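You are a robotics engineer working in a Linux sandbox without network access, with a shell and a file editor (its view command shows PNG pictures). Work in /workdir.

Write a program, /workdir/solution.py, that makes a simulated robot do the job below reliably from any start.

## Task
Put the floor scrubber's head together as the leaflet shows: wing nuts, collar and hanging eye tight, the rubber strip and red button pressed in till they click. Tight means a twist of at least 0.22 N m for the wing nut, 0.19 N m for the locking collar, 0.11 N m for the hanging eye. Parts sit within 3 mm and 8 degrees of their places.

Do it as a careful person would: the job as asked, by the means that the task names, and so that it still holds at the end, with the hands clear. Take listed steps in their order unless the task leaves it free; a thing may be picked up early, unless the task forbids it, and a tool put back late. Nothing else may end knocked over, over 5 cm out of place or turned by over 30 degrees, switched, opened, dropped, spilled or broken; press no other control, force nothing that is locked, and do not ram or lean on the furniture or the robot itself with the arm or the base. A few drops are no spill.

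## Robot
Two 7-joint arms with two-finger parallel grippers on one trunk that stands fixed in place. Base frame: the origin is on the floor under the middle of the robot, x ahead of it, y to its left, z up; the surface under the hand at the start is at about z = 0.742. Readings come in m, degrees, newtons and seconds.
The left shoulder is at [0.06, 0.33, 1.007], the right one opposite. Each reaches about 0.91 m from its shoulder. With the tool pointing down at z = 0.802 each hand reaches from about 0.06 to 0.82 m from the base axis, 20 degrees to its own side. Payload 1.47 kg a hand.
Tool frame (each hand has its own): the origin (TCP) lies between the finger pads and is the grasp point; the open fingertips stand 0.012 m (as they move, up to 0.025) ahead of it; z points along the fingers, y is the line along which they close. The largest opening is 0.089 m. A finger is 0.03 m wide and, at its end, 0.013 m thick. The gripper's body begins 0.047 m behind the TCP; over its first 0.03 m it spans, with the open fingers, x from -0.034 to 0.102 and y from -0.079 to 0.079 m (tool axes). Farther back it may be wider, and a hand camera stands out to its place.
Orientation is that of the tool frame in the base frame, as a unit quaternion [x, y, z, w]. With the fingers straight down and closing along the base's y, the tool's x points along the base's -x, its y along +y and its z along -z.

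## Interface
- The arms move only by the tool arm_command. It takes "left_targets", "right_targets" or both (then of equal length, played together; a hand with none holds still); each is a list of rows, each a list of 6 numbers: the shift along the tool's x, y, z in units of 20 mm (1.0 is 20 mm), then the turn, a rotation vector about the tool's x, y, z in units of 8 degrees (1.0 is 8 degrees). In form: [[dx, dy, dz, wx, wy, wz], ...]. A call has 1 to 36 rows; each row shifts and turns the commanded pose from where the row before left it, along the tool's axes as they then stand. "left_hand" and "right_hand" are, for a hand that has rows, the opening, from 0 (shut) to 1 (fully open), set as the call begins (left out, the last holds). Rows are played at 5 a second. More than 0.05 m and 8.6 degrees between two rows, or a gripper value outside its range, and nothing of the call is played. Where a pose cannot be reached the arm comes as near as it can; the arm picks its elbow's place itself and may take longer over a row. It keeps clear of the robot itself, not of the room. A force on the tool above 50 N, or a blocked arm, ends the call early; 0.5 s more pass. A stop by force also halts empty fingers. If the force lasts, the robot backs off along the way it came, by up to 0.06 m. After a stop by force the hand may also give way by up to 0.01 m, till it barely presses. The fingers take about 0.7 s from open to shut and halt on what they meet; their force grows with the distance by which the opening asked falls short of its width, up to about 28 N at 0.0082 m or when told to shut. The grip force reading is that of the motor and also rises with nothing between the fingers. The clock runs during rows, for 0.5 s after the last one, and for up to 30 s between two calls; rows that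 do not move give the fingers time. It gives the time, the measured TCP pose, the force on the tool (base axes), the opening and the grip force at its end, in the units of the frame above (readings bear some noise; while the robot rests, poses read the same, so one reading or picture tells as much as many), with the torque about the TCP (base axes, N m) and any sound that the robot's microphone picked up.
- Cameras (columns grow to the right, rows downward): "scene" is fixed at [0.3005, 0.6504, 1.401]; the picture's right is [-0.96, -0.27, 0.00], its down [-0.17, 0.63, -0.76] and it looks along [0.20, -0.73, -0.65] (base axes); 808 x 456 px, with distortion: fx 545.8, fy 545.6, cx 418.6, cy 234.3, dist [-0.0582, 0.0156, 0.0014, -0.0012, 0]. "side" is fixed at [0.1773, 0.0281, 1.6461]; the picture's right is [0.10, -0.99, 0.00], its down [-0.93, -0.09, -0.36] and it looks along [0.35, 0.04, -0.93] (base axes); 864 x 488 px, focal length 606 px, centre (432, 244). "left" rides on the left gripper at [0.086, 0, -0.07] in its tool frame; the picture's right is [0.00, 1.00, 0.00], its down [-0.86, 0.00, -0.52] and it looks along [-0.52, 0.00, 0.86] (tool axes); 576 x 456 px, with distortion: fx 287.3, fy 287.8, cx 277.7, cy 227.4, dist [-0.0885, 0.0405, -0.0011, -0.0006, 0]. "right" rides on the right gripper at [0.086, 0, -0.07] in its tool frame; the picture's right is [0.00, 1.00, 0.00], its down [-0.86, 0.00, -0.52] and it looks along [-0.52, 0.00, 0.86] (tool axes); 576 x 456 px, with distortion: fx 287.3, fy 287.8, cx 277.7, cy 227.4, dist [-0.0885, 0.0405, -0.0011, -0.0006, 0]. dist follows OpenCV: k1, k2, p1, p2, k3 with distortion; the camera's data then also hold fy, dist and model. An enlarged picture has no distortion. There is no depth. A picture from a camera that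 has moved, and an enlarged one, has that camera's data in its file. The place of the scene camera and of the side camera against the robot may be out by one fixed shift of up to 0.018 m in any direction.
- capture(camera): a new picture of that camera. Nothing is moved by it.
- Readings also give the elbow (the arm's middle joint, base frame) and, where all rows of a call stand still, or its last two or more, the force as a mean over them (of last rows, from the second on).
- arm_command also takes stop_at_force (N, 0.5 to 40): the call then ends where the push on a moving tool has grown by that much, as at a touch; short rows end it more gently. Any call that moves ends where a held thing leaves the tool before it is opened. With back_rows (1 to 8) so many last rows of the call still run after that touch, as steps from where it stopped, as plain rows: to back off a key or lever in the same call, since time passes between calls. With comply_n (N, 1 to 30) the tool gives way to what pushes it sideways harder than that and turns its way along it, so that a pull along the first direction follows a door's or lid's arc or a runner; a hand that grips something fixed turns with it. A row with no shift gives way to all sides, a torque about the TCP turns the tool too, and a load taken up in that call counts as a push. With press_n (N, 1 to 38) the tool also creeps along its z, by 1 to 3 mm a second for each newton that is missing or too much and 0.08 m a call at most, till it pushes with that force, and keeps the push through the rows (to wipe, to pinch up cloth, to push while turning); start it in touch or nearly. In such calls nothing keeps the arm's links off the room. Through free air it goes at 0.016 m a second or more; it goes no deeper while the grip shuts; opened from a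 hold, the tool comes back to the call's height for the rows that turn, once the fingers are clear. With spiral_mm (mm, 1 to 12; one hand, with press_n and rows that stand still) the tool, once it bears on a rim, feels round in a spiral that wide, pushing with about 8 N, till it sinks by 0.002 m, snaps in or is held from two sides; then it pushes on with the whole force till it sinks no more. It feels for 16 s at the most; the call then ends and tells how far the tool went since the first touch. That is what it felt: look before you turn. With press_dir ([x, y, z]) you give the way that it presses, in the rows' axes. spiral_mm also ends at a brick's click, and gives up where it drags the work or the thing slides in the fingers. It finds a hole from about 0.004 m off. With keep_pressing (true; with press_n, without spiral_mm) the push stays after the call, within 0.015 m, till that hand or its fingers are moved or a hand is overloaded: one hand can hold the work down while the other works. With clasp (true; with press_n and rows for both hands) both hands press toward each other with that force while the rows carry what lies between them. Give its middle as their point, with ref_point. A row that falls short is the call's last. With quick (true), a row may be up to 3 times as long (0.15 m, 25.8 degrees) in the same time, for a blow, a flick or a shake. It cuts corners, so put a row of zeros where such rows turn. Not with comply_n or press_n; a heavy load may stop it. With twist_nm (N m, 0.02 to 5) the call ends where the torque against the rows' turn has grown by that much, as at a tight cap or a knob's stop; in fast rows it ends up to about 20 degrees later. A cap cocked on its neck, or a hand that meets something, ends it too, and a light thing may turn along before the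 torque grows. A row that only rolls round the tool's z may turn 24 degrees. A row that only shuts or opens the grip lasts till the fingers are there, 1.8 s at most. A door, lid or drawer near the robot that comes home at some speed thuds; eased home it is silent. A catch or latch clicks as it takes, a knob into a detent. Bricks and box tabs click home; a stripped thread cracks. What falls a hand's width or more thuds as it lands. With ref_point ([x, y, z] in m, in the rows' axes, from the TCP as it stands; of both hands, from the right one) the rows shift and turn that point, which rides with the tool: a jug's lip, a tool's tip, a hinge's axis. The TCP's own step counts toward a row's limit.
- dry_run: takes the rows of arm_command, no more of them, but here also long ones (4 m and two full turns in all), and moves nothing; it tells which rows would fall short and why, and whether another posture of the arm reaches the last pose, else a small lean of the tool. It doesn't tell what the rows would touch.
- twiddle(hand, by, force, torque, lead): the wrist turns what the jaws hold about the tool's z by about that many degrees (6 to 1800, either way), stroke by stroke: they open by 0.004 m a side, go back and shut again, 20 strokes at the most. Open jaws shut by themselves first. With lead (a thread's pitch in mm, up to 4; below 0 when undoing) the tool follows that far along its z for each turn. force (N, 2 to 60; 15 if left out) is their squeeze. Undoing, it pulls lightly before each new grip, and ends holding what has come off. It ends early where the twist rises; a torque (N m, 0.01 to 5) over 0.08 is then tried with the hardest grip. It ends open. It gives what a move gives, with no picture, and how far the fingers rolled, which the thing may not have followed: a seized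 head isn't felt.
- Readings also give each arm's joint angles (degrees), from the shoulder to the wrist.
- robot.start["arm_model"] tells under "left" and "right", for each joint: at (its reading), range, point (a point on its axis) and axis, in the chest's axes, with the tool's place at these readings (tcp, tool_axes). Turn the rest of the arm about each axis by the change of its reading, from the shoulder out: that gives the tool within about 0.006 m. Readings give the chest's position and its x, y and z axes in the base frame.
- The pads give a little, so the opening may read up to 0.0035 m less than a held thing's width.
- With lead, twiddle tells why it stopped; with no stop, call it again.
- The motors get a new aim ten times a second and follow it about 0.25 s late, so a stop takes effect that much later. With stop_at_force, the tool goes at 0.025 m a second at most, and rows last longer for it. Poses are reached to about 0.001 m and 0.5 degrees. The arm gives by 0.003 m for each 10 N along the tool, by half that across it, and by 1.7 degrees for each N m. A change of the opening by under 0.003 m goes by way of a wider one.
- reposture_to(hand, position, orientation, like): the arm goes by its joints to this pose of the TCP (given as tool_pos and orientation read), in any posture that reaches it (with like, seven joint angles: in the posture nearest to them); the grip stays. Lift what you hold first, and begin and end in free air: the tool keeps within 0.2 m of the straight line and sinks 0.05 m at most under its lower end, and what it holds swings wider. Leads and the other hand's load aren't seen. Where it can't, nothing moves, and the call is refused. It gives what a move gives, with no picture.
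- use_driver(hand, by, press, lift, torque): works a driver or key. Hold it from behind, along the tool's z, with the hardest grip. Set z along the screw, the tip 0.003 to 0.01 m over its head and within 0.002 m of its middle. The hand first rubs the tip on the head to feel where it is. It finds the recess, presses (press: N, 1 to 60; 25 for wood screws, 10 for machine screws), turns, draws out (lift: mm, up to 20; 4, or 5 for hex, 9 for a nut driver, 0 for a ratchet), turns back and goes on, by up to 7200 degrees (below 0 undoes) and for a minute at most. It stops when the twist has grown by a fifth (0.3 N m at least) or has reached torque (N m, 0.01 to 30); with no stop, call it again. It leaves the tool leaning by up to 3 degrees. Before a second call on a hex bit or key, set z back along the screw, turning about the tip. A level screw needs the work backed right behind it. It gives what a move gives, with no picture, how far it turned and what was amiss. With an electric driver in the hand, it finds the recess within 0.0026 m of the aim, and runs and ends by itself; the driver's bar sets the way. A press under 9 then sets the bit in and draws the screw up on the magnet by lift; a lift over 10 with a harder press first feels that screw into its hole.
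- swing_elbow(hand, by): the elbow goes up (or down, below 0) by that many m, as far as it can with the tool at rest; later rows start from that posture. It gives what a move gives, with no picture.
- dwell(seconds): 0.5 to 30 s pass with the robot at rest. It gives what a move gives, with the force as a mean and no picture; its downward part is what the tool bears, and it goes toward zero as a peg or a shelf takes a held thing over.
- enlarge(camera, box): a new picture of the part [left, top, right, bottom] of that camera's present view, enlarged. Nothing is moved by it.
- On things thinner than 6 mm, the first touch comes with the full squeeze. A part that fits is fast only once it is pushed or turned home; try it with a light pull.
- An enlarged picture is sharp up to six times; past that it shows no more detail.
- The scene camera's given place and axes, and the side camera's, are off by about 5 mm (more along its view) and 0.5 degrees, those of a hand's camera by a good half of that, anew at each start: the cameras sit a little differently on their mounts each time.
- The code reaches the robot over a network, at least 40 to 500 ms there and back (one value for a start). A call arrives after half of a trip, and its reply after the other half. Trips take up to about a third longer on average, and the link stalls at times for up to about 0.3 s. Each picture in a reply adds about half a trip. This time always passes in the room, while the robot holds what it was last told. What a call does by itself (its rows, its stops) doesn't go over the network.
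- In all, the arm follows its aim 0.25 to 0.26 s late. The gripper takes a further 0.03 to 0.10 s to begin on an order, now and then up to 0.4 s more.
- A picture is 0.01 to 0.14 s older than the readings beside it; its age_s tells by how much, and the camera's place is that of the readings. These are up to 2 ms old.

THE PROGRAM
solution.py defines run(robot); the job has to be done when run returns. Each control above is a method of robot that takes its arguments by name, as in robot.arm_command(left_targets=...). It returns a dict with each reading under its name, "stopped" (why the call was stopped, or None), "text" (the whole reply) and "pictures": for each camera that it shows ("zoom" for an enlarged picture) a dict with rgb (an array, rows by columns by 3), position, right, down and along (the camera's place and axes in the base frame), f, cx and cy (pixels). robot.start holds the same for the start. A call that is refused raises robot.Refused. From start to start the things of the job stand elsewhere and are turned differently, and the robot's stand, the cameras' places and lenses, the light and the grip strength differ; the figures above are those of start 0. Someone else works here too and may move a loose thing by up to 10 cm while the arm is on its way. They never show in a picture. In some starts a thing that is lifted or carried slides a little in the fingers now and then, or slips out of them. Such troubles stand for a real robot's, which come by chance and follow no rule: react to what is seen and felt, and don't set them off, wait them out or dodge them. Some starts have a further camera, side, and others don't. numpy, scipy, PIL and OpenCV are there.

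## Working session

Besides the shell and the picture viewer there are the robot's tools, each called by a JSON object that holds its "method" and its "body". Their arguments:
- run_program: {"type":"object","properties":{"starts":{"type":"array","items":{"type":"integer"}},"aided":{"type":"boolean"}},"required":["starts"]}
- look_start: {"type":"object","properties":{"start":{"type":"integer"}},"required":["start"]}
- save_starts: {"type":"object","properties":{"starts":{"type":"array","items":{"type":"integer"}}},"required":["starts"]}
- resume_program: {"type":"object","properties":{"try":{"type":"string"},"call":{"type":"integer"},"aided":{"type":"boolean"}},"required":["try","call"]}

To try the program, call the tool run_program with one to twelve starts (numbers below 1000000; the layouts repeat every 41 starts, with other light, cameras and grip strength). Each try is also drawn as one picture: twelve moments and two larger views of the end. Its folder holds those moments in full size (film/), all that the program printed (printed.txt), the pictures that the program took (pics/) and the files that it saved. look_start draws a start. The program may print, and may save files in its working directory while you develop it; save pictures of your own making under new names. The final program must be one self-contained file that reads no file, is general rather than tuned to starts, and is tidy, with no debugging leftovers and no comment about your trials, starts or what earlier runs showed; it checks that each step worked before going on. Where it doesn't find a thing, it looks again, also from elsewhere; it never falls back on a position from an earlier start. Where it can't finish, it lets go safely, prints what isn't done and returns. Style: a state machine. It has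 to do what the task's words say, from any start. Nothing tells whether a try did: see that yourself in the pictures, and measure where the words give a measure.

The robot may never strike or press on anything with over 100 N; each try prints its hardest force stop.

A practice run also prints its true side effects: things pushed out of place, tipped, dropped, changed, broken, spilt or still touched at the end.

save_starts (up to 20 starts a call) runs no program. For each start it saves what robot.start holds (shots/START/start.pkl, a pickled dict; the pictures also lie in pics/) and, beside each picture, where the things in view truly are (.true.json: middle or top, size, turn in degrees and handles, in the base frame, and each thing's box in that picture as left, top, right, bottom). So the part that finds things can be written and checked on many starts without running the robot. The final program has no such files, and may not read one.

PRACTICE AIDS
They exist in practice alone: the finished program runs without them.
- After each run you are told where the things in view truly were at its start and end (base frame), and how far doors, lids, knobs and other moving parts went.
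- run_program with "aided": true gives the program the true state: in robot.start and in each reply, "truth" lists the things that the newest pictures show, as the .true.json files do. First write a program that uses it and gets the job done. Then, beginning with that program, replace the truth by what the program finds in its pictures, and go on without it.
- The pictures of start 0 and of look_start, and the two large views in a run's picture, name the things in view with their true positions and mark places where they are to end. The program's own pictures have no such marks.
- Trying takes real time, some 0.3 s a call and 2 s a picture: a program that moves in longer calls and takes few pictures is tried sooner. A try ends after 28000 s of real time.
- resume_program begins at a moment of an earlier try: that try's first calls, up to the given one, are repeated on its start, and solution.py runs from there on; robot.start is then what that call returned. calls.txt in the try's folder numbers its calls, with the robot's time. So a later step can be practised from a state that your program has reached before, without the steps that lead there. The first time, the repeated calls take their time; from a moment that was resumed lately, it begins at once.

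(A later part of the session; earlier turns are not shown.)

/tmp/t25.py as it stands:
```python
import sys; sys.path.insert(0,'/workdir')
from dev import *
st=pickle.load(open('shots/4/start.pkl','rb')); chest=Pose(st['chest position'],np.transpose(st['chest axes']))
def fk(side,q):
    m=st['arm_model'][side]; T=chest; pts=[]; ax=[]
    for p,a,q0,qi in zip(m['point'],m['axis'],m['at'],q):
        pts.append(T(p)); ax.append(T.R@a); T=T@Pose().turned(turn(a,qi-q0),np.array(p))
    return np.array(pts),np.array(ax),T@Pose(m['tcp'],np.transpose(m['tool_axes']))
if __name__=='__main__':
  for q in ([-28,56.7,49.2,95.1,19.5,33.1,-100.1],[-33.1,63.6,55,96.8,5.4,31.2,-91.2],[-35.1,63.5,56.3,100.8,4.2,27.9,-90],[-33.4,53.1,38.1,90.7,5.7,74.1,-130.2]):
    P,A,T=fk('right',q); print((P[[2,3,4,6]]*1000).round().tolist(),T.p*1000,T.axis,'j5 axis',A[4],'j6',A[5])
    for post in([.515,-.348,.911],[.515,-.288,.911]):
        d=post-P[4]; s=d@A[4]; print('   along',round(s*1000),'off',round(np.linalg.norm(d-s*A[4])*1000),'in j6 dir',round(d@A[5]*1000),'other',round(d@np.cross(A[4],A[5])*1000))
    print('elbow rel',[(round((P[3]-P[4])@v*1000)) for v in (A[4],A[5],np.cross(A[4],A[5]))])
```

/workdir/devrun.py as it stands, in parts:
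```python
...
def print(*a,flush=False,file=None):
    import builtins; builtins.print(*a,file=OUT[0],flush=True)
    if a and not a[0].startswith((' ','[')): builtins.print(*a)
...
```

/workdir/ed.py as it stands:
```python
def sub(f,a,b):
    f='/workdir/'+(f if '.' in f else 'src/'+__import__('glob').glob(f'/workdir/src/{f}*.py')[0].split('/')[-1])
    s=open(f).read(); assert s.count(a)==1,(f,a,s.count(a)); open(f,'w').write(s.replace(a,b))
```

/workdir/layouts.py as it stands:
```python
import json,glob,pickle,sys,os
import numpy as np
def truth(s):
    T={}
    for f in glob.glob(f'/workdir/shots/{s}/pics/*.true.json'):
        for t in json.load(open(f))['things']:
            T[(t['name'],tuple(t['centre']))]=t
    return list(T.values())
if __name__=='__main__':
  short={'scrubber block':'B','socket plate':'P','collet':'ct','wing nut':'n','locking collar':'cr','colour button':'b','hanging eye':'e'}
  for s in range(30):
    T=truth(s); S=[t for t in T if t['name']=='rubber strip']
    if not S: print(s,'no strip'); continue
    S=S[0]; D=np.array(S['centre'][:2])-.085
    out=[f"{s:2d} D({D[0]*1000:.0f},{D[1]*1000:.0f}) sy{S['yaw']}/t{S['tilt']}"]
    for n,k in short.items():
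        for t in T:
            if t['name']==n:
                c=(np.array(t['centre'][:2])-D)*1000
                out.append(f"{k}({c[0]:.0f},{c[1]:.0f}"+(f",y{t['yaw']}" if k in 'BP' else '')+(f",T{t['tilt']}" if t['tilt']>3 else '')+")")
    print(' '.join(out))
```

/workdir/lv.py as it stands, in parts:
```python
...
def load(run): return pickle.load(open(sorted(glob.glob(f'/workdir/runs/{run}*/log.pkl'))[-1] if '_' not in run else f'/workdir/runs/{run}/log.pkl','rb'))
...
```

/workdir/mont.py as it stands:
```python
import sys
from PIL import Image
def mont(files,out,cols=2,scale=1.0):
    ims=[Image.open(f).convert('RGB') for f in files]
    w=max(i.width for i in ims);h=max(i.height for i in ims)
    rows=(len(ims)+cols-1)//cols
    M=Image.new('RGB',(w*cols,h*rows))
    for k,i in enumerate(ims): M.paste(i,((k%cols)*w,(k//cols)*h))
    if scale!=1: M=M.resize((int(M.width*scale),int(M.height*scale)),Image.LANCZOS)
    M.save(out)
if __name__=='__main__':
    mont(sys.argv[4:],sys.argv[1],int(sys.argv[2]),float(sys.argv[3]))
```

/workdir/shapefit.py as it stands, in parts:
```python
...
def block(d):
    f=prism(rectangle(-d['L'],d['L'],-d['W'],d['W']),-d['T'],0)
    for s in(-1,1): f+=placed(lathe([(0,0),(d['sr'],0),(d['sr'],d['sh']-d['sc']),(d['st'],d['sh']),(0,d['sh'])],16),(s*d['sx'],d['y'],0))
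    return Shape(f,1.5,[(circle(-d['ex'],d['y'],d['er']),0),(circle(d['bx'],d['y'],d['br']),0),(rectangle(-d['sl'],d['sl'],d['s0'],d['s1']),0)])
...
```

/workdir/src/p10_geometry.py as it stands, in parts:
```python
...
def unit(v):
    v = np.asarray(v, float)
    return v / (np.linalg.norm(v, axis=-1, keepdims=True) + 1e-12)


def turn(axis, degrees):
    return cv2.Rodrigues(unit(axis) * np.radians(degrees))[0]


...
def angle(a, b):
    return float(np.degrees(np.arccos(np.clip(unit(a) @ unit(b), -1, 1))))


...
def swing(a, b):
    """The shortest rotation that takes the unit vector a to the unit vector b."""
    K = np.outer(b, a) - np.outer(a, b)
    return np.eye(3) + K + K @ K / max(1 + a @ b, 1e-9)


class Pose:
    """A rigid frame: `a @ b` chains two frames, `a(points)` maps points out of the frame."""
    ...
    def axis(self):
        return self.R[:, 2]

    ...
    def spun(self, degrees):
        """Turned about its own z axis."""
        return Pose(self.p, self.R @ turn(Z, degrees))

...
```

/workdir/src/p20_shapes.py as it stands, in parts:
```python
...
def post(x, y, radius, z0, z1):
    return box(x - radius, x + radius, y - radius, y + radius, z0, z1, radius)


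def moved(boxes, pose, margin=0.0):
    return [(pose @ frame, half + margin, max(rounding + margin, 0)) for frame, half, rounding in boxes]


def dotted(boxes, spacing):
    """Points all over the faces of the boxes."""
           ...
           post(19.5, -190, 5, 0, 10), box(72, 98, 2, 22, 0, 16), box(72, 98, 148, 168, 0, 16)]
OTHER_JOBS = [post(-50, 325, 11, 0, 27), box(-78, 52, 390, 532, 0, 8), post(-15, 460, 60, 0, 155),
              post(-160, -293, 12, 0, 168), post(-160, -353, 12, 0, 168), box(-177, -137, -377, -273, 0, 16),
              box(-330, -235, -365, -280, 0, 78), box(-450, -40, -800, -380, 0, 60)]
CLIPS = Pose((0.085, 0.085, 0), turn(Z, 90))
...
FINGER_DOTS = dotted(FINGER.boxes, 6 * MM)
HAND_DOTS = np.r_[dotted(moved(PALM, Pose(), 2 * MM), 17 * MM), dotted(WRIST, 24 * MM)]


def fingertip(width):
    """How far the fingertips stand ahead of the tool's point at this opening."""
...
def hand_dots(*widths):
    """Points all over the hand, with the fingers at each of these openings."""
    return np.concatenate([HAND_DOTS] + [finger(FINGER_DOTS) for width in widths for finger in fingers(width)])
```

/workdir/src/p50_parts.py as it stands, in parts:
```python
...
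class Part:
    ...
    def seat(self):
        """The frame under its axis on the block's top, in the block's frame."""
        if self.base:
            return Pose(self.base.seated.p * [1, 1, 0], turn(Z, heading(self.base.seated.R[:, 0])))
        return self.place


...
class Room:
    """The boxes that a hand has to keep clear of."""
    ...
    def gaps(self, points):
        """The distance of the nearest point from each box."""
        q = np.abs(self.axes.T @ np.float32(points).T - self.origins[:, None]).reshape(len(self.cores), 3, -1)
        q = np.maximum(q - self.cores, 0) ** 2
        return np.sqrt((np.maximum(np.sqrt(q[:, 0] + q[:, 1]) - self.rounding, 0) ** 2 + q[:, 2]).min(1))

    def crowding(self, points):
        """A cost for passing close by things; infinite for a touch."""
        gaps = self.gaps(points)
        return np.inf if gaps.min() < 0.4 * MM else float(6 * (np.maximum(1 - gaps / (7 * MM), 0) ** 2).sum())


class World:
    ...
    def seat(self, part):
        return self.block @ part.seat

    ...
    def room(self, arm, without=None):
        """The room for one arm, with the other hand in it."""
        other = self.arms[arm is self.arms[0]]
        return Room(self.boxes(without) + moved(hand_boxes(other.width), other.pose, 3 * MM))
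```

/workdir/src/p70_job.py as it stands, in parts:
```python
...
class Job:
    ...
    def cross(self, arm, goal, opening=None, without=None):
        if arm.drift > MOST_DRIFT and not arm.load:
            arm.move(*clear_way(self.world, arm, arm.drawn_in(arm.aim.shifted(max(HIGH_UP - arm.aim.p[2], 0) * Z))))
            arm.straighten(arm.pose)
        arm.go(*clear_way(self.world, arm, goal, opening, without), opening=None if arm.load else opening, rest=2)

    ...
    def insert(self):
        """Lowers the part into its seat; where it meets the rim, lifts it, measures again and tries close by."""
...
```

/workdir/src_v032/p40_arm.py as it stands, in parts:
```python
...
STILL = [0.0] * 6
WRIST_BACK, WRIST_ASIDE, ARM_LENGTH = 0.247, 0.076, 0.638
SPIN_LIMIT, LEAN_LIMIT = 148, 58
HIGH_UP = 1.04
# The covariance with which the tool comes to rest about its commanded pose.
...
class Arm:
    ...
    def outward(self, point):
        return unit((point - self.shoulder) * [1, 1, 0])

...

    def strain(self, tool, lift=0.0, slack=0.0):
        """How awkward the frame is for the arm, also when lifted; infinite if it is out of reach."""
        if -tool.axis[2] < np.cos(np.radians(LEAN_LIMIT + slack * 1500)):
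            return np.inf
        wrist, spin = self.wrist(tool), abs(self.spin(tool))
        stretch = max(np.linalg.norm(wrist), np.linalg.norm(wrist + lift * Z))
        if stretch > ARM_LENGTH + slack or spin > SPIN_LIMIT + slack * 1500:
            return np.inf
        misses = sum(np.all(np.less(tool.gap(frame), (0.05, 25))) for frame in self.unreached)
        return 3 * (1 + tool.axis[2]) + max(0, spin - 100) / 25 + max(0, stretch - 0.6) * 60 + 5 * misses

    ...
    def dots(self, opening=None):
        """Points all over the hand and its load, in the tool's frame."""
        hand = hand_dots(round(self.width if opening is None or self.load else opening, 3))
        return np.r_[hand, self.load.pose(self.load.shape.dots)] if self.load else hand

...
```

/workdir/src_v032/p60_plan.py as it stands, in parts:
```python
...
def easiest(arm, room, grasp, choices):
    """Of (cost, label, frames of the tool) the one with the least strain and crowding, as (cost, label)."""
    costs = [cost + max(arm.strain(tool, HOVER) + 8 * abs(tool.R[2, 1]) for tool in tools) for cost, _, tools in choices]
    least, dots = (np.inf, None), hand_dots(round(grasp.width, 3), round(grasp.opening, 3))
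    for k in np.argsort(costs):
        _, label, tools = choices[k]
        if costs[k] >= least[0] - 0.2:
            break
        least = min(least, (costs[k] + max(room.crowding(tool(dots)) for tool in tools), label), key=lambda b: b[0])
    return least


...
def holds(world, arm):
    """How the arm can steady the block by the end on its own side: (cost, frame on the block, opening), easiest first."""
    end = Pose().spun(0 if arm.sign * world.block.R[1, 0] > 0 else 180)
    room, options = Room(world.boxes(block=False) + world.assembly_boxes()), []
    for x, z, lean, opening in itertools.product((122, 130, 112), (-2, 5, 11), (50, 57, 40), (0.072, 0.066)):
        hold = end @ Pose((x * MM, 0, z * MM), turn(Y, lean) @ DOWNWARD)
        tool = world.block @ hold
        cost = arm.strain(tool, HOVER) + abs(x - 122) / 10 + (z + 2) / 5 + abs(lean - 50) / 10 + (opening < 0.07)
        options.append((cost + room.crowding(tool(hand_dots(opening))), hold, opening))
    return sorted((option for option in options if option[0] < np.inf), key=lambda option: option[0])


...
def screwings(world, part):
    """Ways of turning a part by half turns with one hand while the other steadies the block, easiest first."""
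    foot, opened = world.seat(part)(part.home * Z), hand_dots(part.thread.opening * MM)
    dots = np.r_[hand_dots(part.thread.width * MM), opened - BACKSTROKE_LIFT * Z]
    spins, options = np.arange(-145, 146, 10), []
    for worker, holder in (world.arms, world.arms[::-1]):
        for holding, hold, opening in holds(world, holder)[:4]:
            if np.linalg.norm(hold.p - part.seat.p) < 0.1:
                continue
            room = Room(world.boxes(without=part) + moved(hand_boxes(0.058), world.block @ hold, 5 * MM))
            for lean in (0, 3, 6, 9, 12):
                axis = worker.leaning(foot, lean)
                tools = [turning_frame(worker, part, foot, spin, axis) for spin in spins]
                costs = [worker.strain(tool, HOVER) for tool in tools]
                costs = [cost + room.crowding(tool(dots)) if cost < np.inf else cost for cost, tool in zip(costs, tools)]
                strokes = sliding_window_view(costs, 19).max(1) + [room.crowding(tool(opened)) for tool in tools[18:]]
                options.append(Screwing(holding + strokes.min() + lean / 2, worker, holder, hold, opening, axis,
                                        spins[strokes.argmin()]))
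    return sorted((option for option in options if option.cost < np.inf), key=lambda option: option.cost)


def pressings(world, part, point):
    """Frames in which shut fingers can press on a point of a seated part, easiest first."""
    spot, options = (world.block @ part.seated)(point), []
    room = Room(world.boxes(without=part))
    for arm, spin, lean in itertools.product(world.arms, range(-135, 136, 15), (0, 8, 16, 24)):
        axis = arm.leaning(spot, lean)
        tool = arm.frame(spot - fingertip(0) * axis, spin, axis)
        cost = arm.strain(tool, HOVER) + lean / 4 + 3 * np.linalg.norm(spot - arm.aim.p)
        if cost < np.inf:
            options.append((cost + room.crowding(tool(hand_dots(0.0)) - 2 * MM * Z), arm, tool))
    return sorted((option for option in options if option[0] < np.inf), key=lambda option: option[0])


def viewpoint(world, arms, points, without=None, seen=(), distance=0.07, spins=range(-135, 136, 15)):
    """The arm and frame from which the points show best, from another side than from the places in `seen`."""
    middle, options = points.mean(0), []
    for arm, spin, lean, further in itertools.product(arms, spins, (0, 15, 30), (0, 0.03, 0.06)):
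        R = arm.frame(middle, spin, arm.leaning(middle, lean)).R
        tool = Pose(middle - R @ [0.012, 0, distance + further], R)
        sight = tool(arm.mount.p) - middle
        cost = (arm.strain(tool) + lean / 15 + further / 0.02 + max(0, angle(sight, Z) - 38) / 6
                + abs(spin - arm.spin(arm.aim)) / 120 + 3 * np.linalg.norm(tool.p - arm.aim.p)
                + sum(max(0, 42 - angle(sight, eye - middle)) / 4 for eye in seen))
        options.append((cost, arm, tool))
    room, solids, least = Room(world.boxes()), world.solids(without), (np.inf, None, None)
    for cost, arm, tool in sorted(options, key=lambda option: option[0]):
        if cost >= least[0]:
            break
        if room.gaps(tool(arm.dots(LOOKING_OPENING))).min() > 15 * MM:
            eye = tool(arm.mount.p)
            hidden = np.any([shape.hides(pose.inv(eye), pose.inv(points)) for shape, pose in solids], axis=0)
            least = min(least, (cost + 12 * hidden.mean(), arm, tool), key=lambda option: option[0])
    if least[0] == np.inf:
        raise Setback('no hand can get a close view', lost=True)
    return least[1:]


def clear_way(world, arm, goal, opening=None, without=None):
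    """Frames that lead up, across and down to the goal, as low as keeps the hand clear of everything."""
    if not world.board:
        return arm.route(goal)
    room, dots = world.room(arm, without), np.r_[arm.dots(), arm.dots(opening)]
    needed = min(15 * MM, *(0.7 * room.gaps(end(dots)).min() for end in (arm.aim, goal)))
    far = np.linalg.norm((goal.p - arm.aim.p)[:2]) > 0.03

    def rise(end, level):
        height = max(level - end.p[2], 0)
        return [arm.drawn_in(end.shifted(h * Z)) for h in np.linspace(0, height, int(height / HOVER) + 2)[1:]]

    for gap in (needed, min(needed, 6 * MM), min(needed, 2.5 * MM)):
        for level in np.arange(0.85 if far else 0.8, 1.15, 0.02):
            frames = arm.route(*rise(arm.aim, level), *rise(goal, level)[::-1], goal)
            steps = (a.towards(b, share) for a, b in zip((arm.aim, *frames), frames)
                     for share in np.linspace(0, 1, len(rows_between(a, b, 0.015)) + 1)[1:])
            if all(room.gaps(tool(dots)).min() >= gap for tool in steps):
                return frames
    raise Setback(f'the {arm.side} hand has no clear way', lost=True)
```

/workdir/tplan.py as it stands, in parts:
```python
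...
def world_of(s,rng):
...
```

```bash
cd /workdir && ls runs/035_start45 runs/035_start45/film; ls runs/035_start22/film; python mont.py v/a.png 2 1 shots/1/pics/000_side.png shots/2/pics/000_side.png shots/3/pics/000_side.png shots/5/pics/000_side.png; ls shots/*/pics/000_side.png | wc -l
```

```text
runs/035_start45:
calls.txt
dev.txt
film
film.png
log.pkl
pics
printed.txt
solution.py

runs/035_start45/film:
00_0s.png
01_64s.png
02_106s.png
03_197s.png
04_287s.png
05_400s.png
06_510s.png
07_708s.png
08_999s.png
09_1245s.png
10_1457s.png
11_1649s.png
00_0s.png
01_43s.png
02_95s.png
03_181s.png
04_271s.png
05_394s.png
06_487s.png
07_680s.png
08_974s.png
09_1267s.png
10_1405s.png
11_1581s.png
30
```

View /workdir/v/a.png

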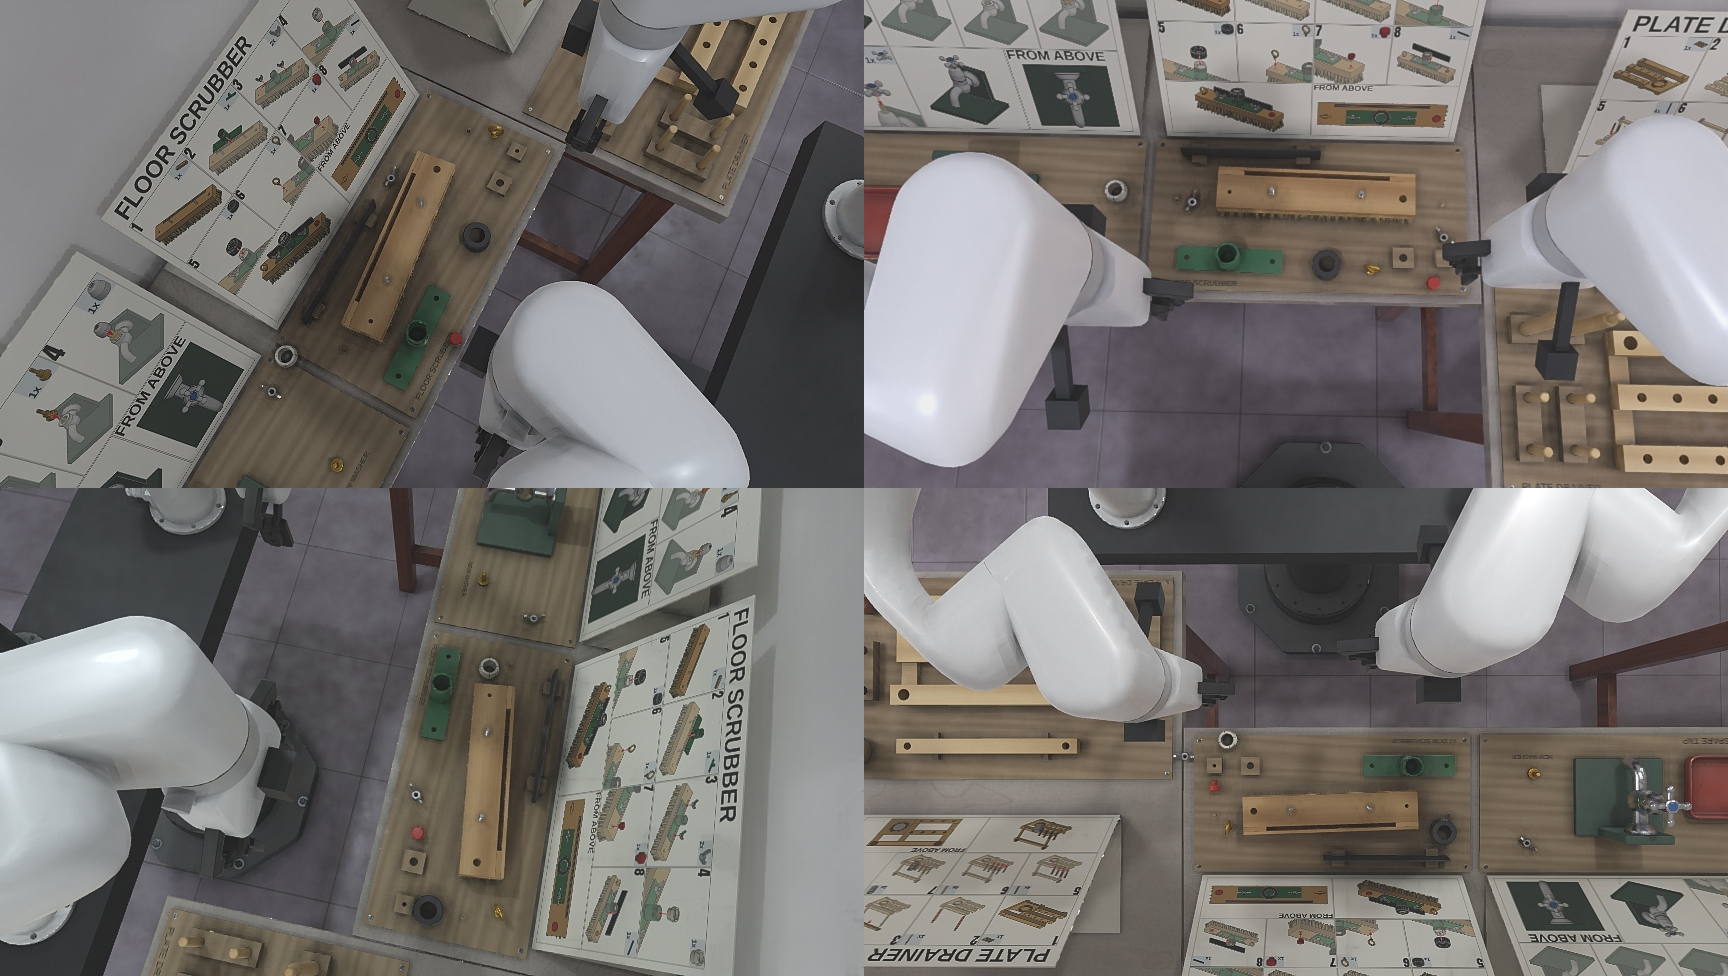

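View /workdir/runs/035_start22/film.png

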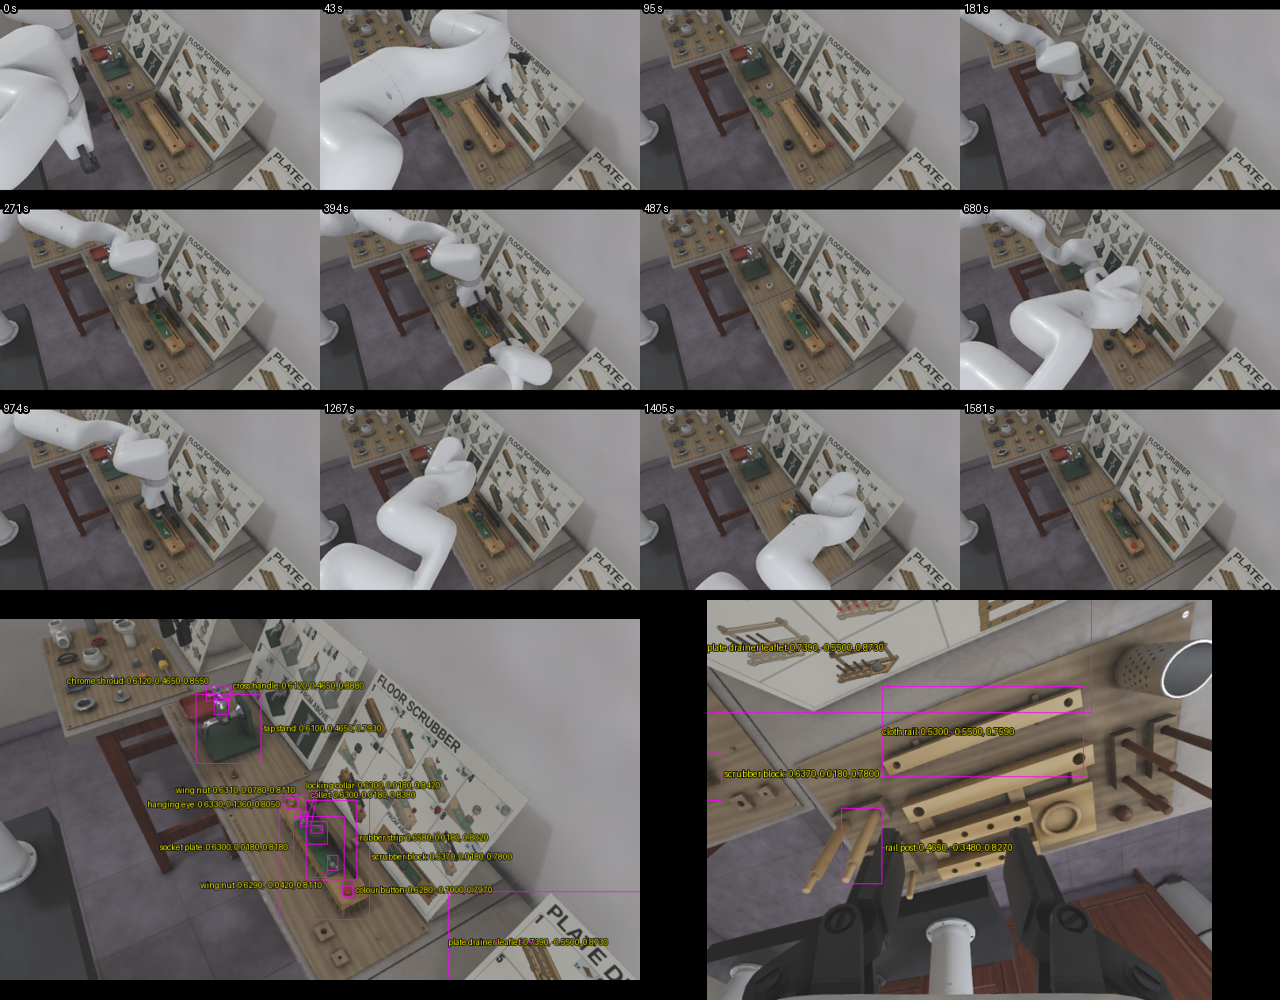

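```bash
cd /workdir && cat > /tmp/t28.py <<'E'
import sys; sys.path.insert(0,'/workdir'); sys.path.insert(0,'/tmp')
import t25
from t25 import *
ims=[]
for s in (0,5,6,7,9,10):
    st=pickle.load(open(f'shots/{s}/start.pkl','rb')); t25.st=st; t25.chest=Pose(st['chest position'],np.transpose(st['chest axes']))
    c=st['pictures']['side']; im=c['rgb'].copy(); R=np.array([c['right'],c['down'],c['along']])
    pr=lambda P:((P-c['position'])@R.T)[...,:2]/((P-c['position'])@R.T)[...,2:]*c['f']+[c['cx'],c['cy']]
    for side in('left','right'):
        P,A,T=fk(side,st[f'{side}_joint angles']); along=A[4]*np.sign(A[4]@(P[4]-P[3]))
        for sg,col in((-1,(255,0,0)),(1,(0,0,255))):
            L=np.array([P[4],P[4]+sg*.105*A[5],P[4]+sg*.105*A[5]-.12*along,P[4]-.25*along])
            cv2.polylines(im,[pr(L).round().astype(np.int32)],False,col,2)
    ims.append(im)
cv2.imwrite('v/a.png',np.vstack([np.hstack(ims[k:k+2]) for k in (0,2,4)])[...,::-1])
E
python /tmp/t28.py
```

```text
(no output)
```

View /workdir/v/a.png

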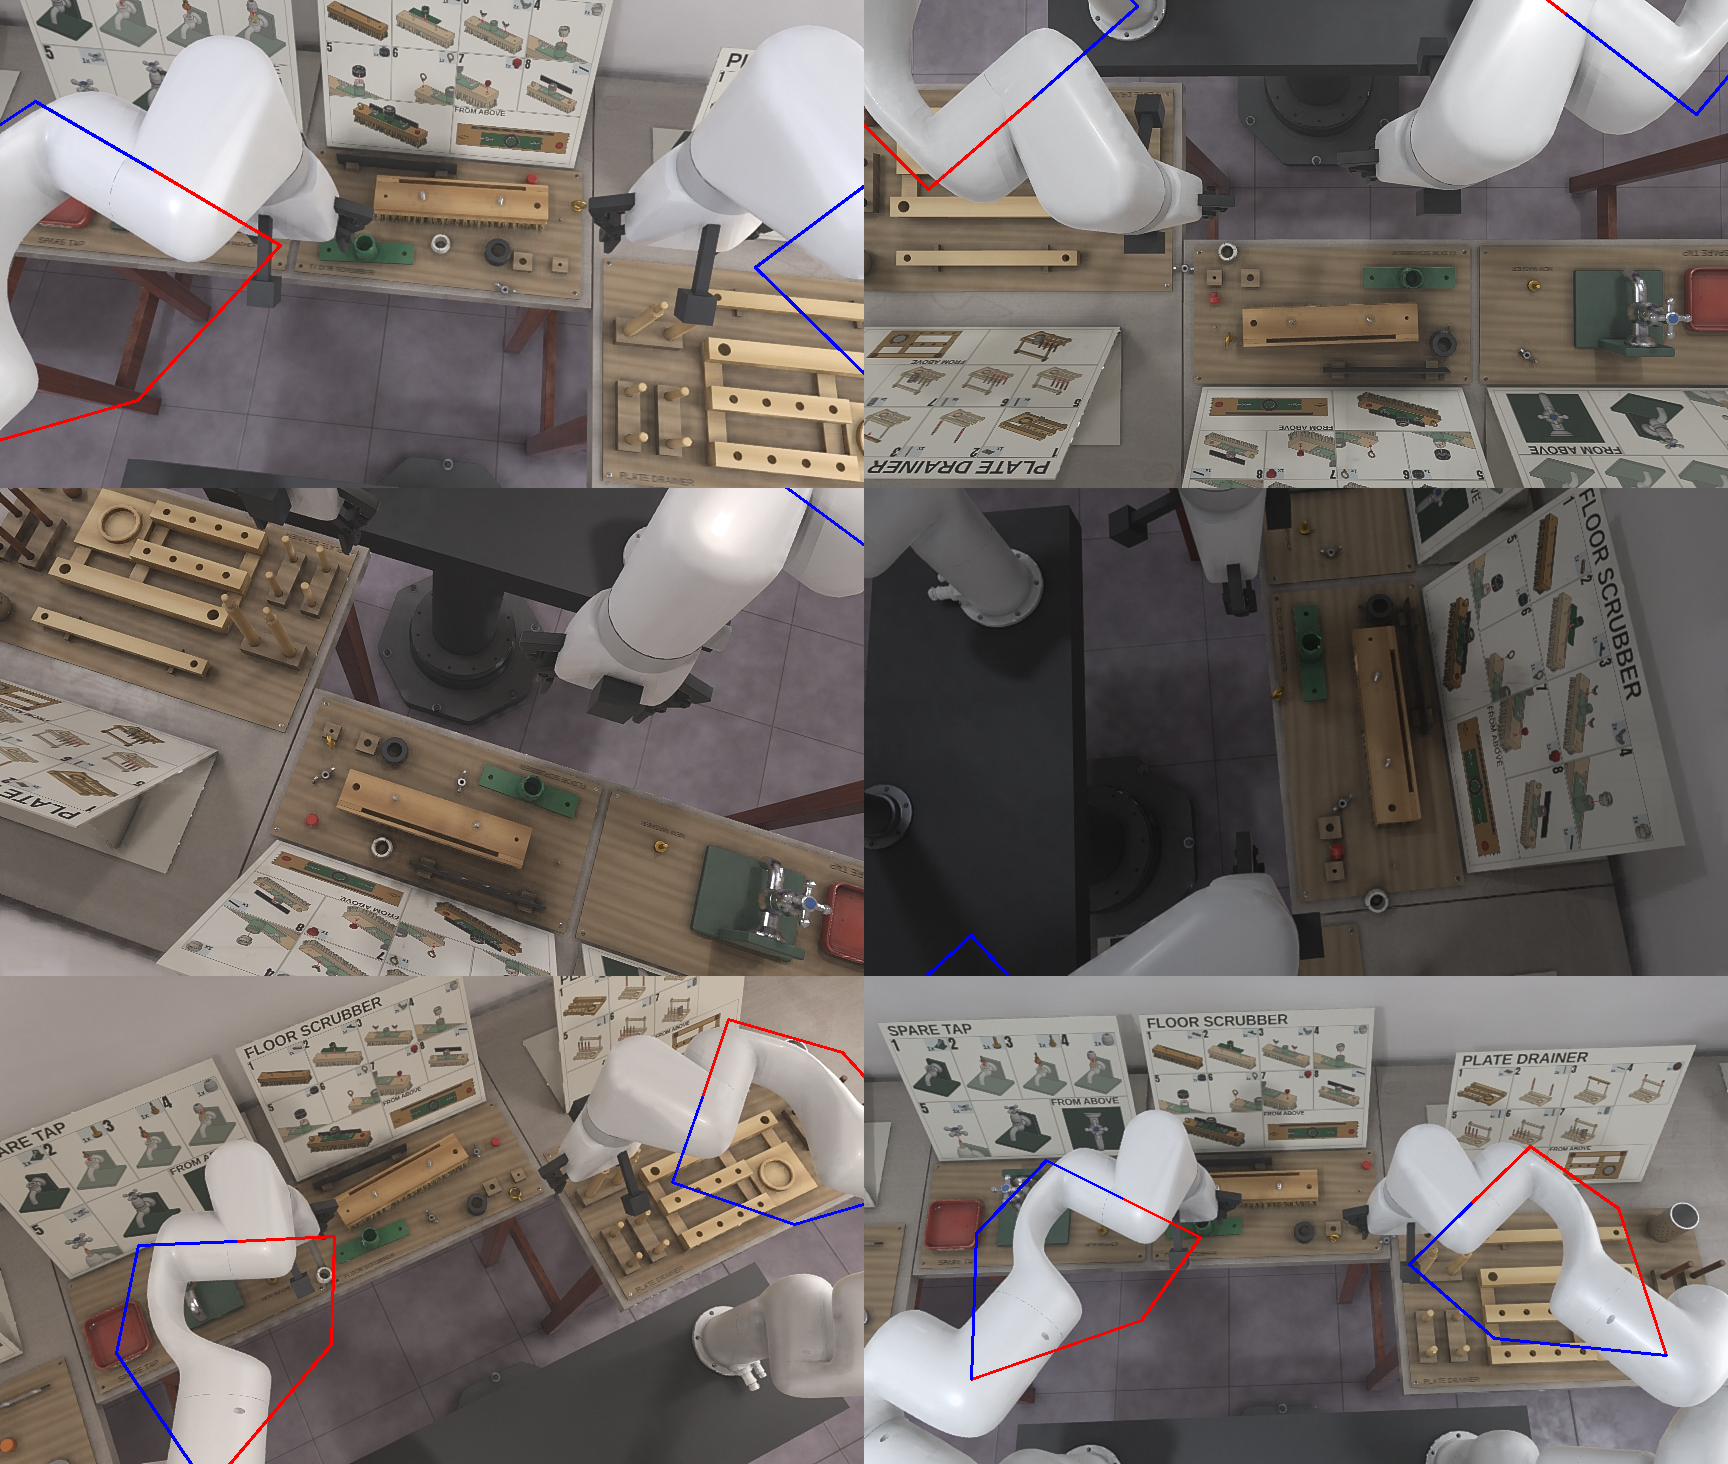

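```bash
cd /workdir && python - <<'E'
from layouts import truth
import numpy as np, json, glob
seen={}
for s in range(30):
    T=truth(s); S=[t for t in T if t['name']=='rubber strip'][0]; b=np.array([S['centre'][0]-.085,S['centre'][1]-.085,.744])
    for f in glob.glob(f'shots/{s}/pics/*.true.json'):
        J=json.load(open(f)); J=J if isinstance(J,list) else J.get('things',J)
        for t in J:
            if 'centre' in t or 'middle' in t:
                c=(np.array(t.get('centre',t.get('middle')))-b)*1000
                if c[1]>235 and abs(c[1])<620 or c[1]<-235 and c[2]>30: seen.setdefault((t['name'],tuple((c/10).round().astype(int))),(c.round(),{k:v for k,v in t.items() if k not in('name','centre','box')}))
for k,v in sorted(seen.items()):
    if k[0] not in('wing nut','collet','hanging eye','colour button','locking collar'): print(k[0],v[0],str(v[1])[:170])
E
python - <<'E'
import cv2,numpy as np
a=cv2.imread('/workdir/runs/035_start22/film/02_95s.png'); print(a.shape)
b=cv2.imread('/workdir/shots/5/pics/000_side.png')[220:420,640:864]; c=cv2.imread('/workdir/shots/6/pics/000_side.png')[288:488,640:864]
h,w=a.shape[:2]; a=a[int(h*.12):int(h*.45),int(w*.25):int(w*.46)]
cv2.imwrite('/workdir/v/a.png',np.hstack([cv2.resize(x,(560,500),interpolation=cv2.INTER_CUBIC) for x in(a,b,c)]))
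E
```

```text
brass headgear [-13. 460. 119.] {'size': [0.024, 0.028, 0.055], 'yaw': -90.0, 'tilt': 0, 'foot_top_z': [0.835, 0.89]}
chrome shroud [-13. 460. 111.] {'size': [0.034, 0.034, 0.031], 'yaw': -90.0, 'tilt': 0, 'foot_top_z': [0.84, 0.871]}
cross handle [-13. 460. 144.] {'size': [0.058, 0.058, 0.019], 'yaw': -90.0, 'tilt': 0, 'foot_top_z': [0.878, 0.897]}
new washer [-50. 325.  13.] {'size': [0.017, 0.017, 0.027], 'yaw': -90.0, 'tilt': 0, 'foot_top_z': [0.744, 0.771]}
rail post [-160. -353.   83.] {'size': [0.018, 0.018, 0.166], 'yaw': -90.0, 'tilt': 0, 'foot_top_z': [0.744, 0.91]}
rail post [-160. -293.   83.] {'size': [0.018, 0.018, 0.166], 'yaw': -90.0, 'tilt': 0, 'foot_top_z': [0.744, 0.91]}
short peg [-315. -350.   38.] {'size': [0.012, 0.012, 0.076], 'yaw': -90.0, 'tilt': 0, 'foot_top_z': [0.744, 0.82]}
short peg [-315. -293.   38.] {'size': [0.012, 0.012, 0.076], 'yaw': -90.0, 'tilt': 0, 'foot_top_z': [0.744, 0.82]}
short peg [-250. -350.   38.] {'size': [0.012, 0.012, 0.076], 'yaw': -90.0, 'tilt': 0, 'foot_top_z': [0.744, 0.82]}
short peg [-250. -293.   38.] {'size': [0.012, 0.012, 0.076], 'yaw': -90.0, 'tilt': 0, 'foot_top_z': [0.744, 0.82]}
socket plate [ 17. 277.  22.] {'size': [0.148, 0.034, 0.044], 'yaw': -6.0, 'tilt': 0, 'foot_top_z': [0.744, 0.788]}
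(400, 640, 3)
```

View /workdir/v/a.png

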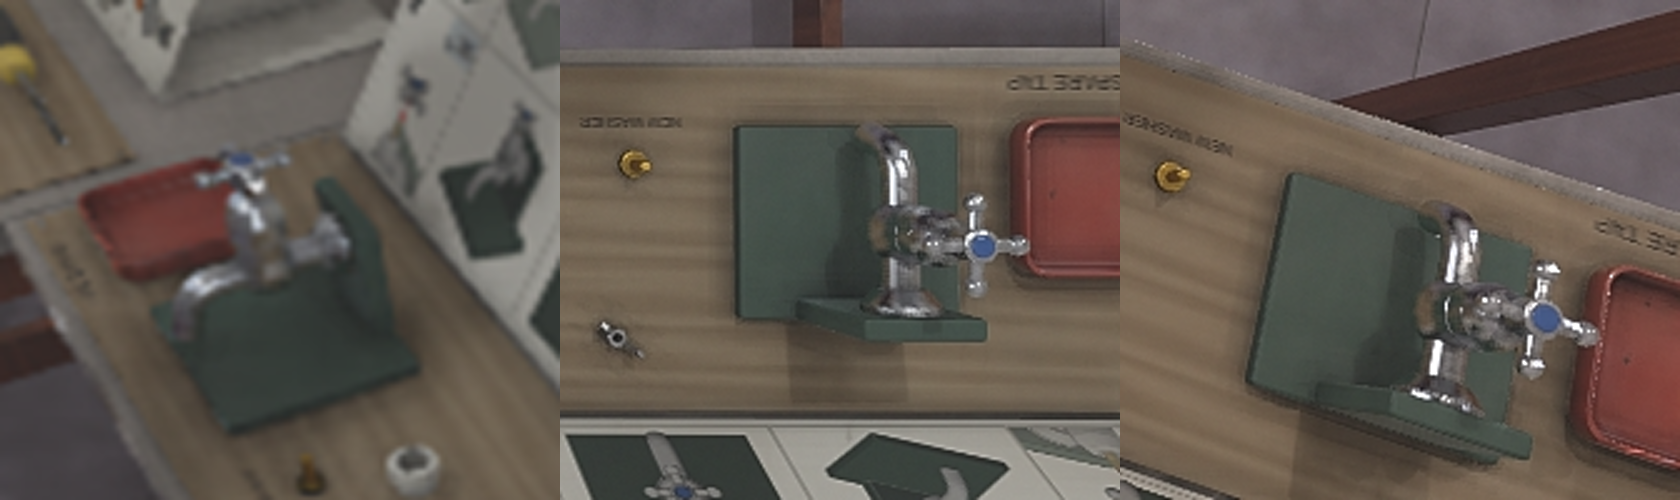

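```bash
cd /workdir && cp -r src src_v035 && cat ed.py && python - <<'E'
from ed import sub
sub('p20','''OTHER_JOBS = [post(-50, 325, 11, 0, 27), box(-78, 52, 390, 532, 0, 8), post(-15, 460, 60, 0, 155),
              post(-160, -293, 12, 0, 168), post(-160, -353, 12, 0, 168), box(-177, -137, -377, -273, 0, 16),
              box(-330, -235, -365, -280, 0, 78), box(-450, -40, -800, -380, 0, 60)]''',
'''OTHER_JOBS = [post(-50, 325, 11, 0, 27), box(-78, 52, 390, 532, 0, 8), box(-90, 52, 425, 495, 0, 105),
              post(-13, 460, 30, 0, 155), box(-172, -148, -365, -281, 0, 168), box(-177, -137, -377, -273, 0, 16),
              box(-330, -235, -365, -280, 0, 78), box(-450, -40, -800, -380, 0, 60)]''')
sub('p20','''HAND_DOTS = np.r_[dotted(moved(PALM, Pose(), 2 * MM), 17 * MM), dotted(WRIST, 24 * MM)]
''','''HAND_DOTS = np.r_[dotted(moved(PALM, Pose(), 2 * MM), 17 * MM), dotted(WRIST, 24 * MM)]
# The end of the left forearm, which bulges to its outer side: z along it, y along the wrist's hinge.
FOREARM_DOTS = dotted([box(-47, 47, -50, 105, -170, 47)], 24 * MM)
''')
sub('p40','''WRIST_BACK, WRIST_ASIDE, ARM_LENGTH = 0.247, 0.076, 0.638
''','''WRIST_BACK, WRIST_ASIDE, UPPER_ARM, FOREARM, ARM_LENGTH = 0.247, 0.076, 0.298, 0.351, 0.638
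''')
sub('p40','''    def strain(self, tool, lift=0.0, slack=0.0):''','''    def forearm(self, tool, swivel):
        """The frame of the forearm's end when the elbow has swung outward by so many degrees."""
        ahead = upright = swing(-Z, tool.axis) @ self.outward(tool.p)
        for _ in range(3):
            wrist = tool.p - WRIST_BACK * tool.axis - WRIST_ASIDE * ahead
            length, way = np.linalg.norm(wrist - self.shoulder), unit(wrist - self.shoulder)
            up = turn(way, -self.sign * swivel) @ unit(Z - way[2] * way)
            bend = np.arccos(min((length ** 2 + FOREARM ** 2 - UPPER_ARM ** 2) / (2 * length * FOREARM), 1)) + FOREARM_CRANK
            along = way * np.cos(bend) - up * np.sin(bend)
            ahead = unit(along - (along @ tool.axis) * tool.axis + 0.15 * upright)
        hinge = np.cross(ahead, tool.axis)
        along = unit(along - (along @ hinge) * hinge)
        return Pose(wrist, np.transpose([np.cross(hinge, along), hinge, along]))

    def reaching(self, tool, dots):
        """Where these points of the hand are at a frame; if that leans far, with all the room that the forearm may take."""
        swivels = (0, 25, 50) if -tool.axis[2] < np.cos(np.radians(22)) else ()
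        return np.vstack([tool(dots), *(self.forearm(tool, swivel)(FOREARM_DOTS * [1, self.sign, 1]) for swivel in swivels)])

    def strain(self, tool, lift=0.0, slack=0.0):''')
sub('p40','''SPIN_LIMIT, LEAN_LIMIT = 148, 58
''','''FOREARM_CRANK = np.radians(12.75)
SPIN_LIMIT, LEAN_LIMIT = 148, 58
''')
sub('p60','''        least = min(least, (costs[k] + max(room.crowding(tool(dots)) for tool in tools), label), key=lambda b: b[0])''',
'''        cost = costs[k] + max(room.crowding(arm.reaching(tool, dots)) for tool in tools)
        least = min(least, (cost, label), key=lambda option: option[0])''')
sub('p60','''    for x, z, lean, opening in itertools.product((122, 130, 112), (-2, 5, 11), (50, 57, 40), (0.072, 0.066)):''',
'''    for x, z, lean, opening in itertools.product((122, 130, 112), (-2, 5, 11), (50, 57, 43, 36, 28), (0.072, 0.066)):''')
sub('p60','''        cost = arm.strain(tool, HOVER) + abs(x - 122) / 10 + (z + 2) / 5 + abs(lean - 50) / 10 + (opening < 0.07)
        options.append((cost + room.crowding(tool(hand_dots(opening))), hold, opening))''',
'''        cost = arm.strain(tool, HOVER) + abs(x - 122) / 10 + (z + 2) / 5 + abs(lean - 43) / 10 + (opening < 0.07)
        options.append((cost + room.crowding(arm.reaching(tool, hand_dots(opening))), hold, opening))''')
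sub('p60','''        for holding, hold, opening in holds(world, holder)[:4]:''','''        for holding, hold, opening in holds(world, holder)[:6]:''')
sub('p60','''            options.append((cost + room.crowding(tool(hand_dots(0.0)) - 2 * MM * Z), arm, tool))''',
'''            options.append((cost + room.crowding(arm.reaching(tool, hand_dots(0.0)) - 2 * MM * Z), arm, tool))''')
sub('p60','''        if room.gaps(tool(arm.dots(LOOKING_OPENING))).min() > 15 * MM:''','''        if room.gaps(arm.reaching(tool, arm.dots(LOOKING_OPENING))).min() > 15 * MM:''')
sub('p60','''    needed = min(15 * MM, *(0.7 * room.gaps(end(dots)).min() for end in (arm.aim, goal)))''','''    needed = min(15 * MM, *(0.7 * room.gaps(arm.reaching(end, dots)).min() for end in (arm.aim, goal)))''')
sub('p60','''            if all(room.gaps(tool(dots)).min() >= gap for tool in steps):''','''            if all(room.gaps(arm.reaching(tool, dots)).min() >= gap for tool in steps):''')
sub('p60','''    dots = np.r_''','''    dots = np.r_''') if 0 else None
E
cat > /tmp/t29.py <<'E'
import sys; sys.path.insert(0,'/workdir')
from tplan import *
rng=np.random.default_rng(0)
for s in map(int,sys.argv[1].split(',')):
    W=world_of(s,rng); tall=Room(moved(OTHER_JOBS+LEAFLETS,W.board)); o=f'{s:2d}'
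    for p in W.parts:
        p.lying=None; p.seated=p.seat.spun(0 if p.shape in(PLATE,STRIP) else rng.uniform(0,180))@Pose(p.home*Z)
        if p.thread:
            t0=time.time(); S=screwings(W,p)
            if not S: o+=' | NONE'; continue
            x=S[0]; T=W.block@x.hold
            o+=f" | hold {x.holder.side[0]} c{x.cost:4.1f} x{abs(x.hold.p[0])*1000:.0f} l{angle(T.axis,-Z):.0f} g{tall.gaps(x.holder.reaching(T,hand_dots(.06))).min()*1000:.0f} wl{angle(x.axis,-Z):.0f} {time.time()-t0:.0f}s"
    print(o,flush=True)
E
(python /tmp/t29.py $(seq -s, 0 14) > /tmp/a.txt &  python /tmp/t29.py $(seq -s, 15 29) > /tmp/b.txt; wait; cat /tmp/a.txt /tmp/b.txt)
```

```text
def sub(f,a,b):
    f='/workdir/'+(f if '.' in f else 'src/'+__import__('glob').glob(f'/workdir/src/{f}*.py')[0].split('/')[-1])
    s=open(f).read(); assert s.count(a)==1,(f,a,s.count(a)); open(f,'w').write(s.replace(a,b))
Still running in the background as job /tmp/bash_jobs.1000/e309ea42cbbf (pid 16224).
```

```bash
cat /tmp/a.txt /tmp/b.txt; top -bn1 | head -12
```

```text
 0 | hold r c 5.1 x122 l43 g28 wl0 19s | hold l c 5.1 x122 l43 g61 wl0 20s | hold r c10.5 x122 l50 g15 wl9 45s | hold r c 0.8 x122 l43 g28 wl0 22s
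 1 | hold r c 5.1 x122 l43 g36 wl0 25s | hold l c 5.1 x122 l43 g28 wl0 22s | hold l c 7.6 x122 l50 g28 wl0 38s | hold r c 0.8 x122 l43 g36 wl0 19s
 2 | hold r c 5.1 x122 l43 g17 wl0 21s | hold l c 5.1 x122 l43 g49 wl0 15s | hold r c 8.4 x130 l43 g17 wl0 30s | hold r c 0.8 x122 l43 g17 wl0 11s
 3 | hold r c 5.0 x122 l43 g33 wl0 18s | hold l c 5.0 x122 l43 g45 wl0 11s | hold l c 5.1 x130 l43 g39 wl0 26s | hold r c 0.8 x122 l43 g33 wl0 15s
 4 | hold l c 6.9 x122 l43 g23 wl0 24s | hold r c 6.2 x122 l36 g13 wl0 13s | hold l c12.7 x130 l43 g18 wl12 24s | hold l c 0.9 x122 l43 g23 wl0 11s
 5 | hold r c 5.1 x122 l43 g21 wl0 19s | hold l c 5.0 x122 l43 g45 wl0 14s | hold l c10.6 x122 l50 g29 wl9 32s | hold r c 0.8 x122 l43 g21 wl0 13s
 6 | hold r c 5.1 x122 l43 g17 wl0 23s | hold l c 5.0 x122 l43 g48 wl0 12s | hold r c 5.1 x130 l43 g17 wl0 25s | hold r c 0.8 x122 l43 g17 wl0 11s
15 | hold r c 5.1 x122 l43 g27 wl0 19s | hold l c 5.7 x122 l43 g29 wl0 20s | hold r c 5.4 x122 l50 g13 wl0 43s | hold r c 0.8 x122 l43 g27 wl0 21s
16 | hold r c 5.6 x122 l36 g12 wl0 23s | hold l c 5.7 x122 l43 g29 wl0 23s | hold l c12.2 x130 l43 g23 wl12 34s | hold r c 1.3 x122 l36 g12 wl0 19s
17 | hold r c 5.0 x122 l43 g18 wl0 19s | hold l c 9.2 x122 l43 g48 wl0 14s | hold r c 5.1 x130 l43 g19 wl0 31s | hold r c 0.8 x122 l43 g18 wl0 11s
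18 | hold r c 5.2 x122 l43 g10 wl0 17s | hold l c 5.1 x122 l43 g58 wl0 13s | hold r c 5.1 x130 l43 g11 wl0 22s | hold r c 0.9 x122 l43 g10 wl0 12s
19 | hold r c 5.1 x122 l43 g28 wl0 24s | hold l c 5.1 x122 l43 g27 wl0 15s | hold r c10.4 x122 l50 g14 wl9 28s | hold r c 0.8 x122 l43 g28 wl0 11s
20 | hold r c 5.0 x122 l43 g13 wl0 18s | hold l c14.9 x122 l43 g40 wl9 8s | hold r c 5.3 x130 l43 g14 wl0 22s | hold r c 0.8 x122 l43 g13 wl0 11s
21 | hold r c 5.2 x122 l43 g11 wl0 18s | hold l c15.4 x122 l43 g29 wl9 10s | hold r c 5.1 x130 l43 g12 wl0 22s | hold r c 0.9 x122 l43 g11 wl0 12s
top - 21:44:40 up  5:07,  0 users,  load average: 4.00, 3.49, 2.45
Tasks: 78 total, 3 running, 75 sleep, 0 d-sleep, 0 stopped, 0 zombie
%Cpu(s): 88.4 us, 11.6 sy,  0.0 ni,  0.0 id,  0.0 wa,  0.0 hi,  0.0 si,  0.0 st 
MiB Mem :   3987.3 total,   3303.1 free,    488.8 used,    430.7 buff/cache     
MiB Swap:      0.0 total,      0.0 free,      0.0 used.   3498.5 avail Mem 

  PID USER      PR  NI    VIRT    RES    SHR S  %CPU  %MEM     TIME+ COMMAND
16231 agent     20   0  518756 120400  52856 R  96.3   2.9   9:41.41 python3.13
16234 agent     20   0  519492 121736  52760 R  96.3   3.0   9:42.67 python3.13
  912 root      20   0   19740  13096   4604 S   4.8   0.3   4:12.62 python3.13
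    1 root      10 -10   68132  13888  10052 S   0.0   0.3   2:19.26 process_a+
    2 root      20   0       0      0      0 S   0.0   0.0   0:00.00 kthreadd
```

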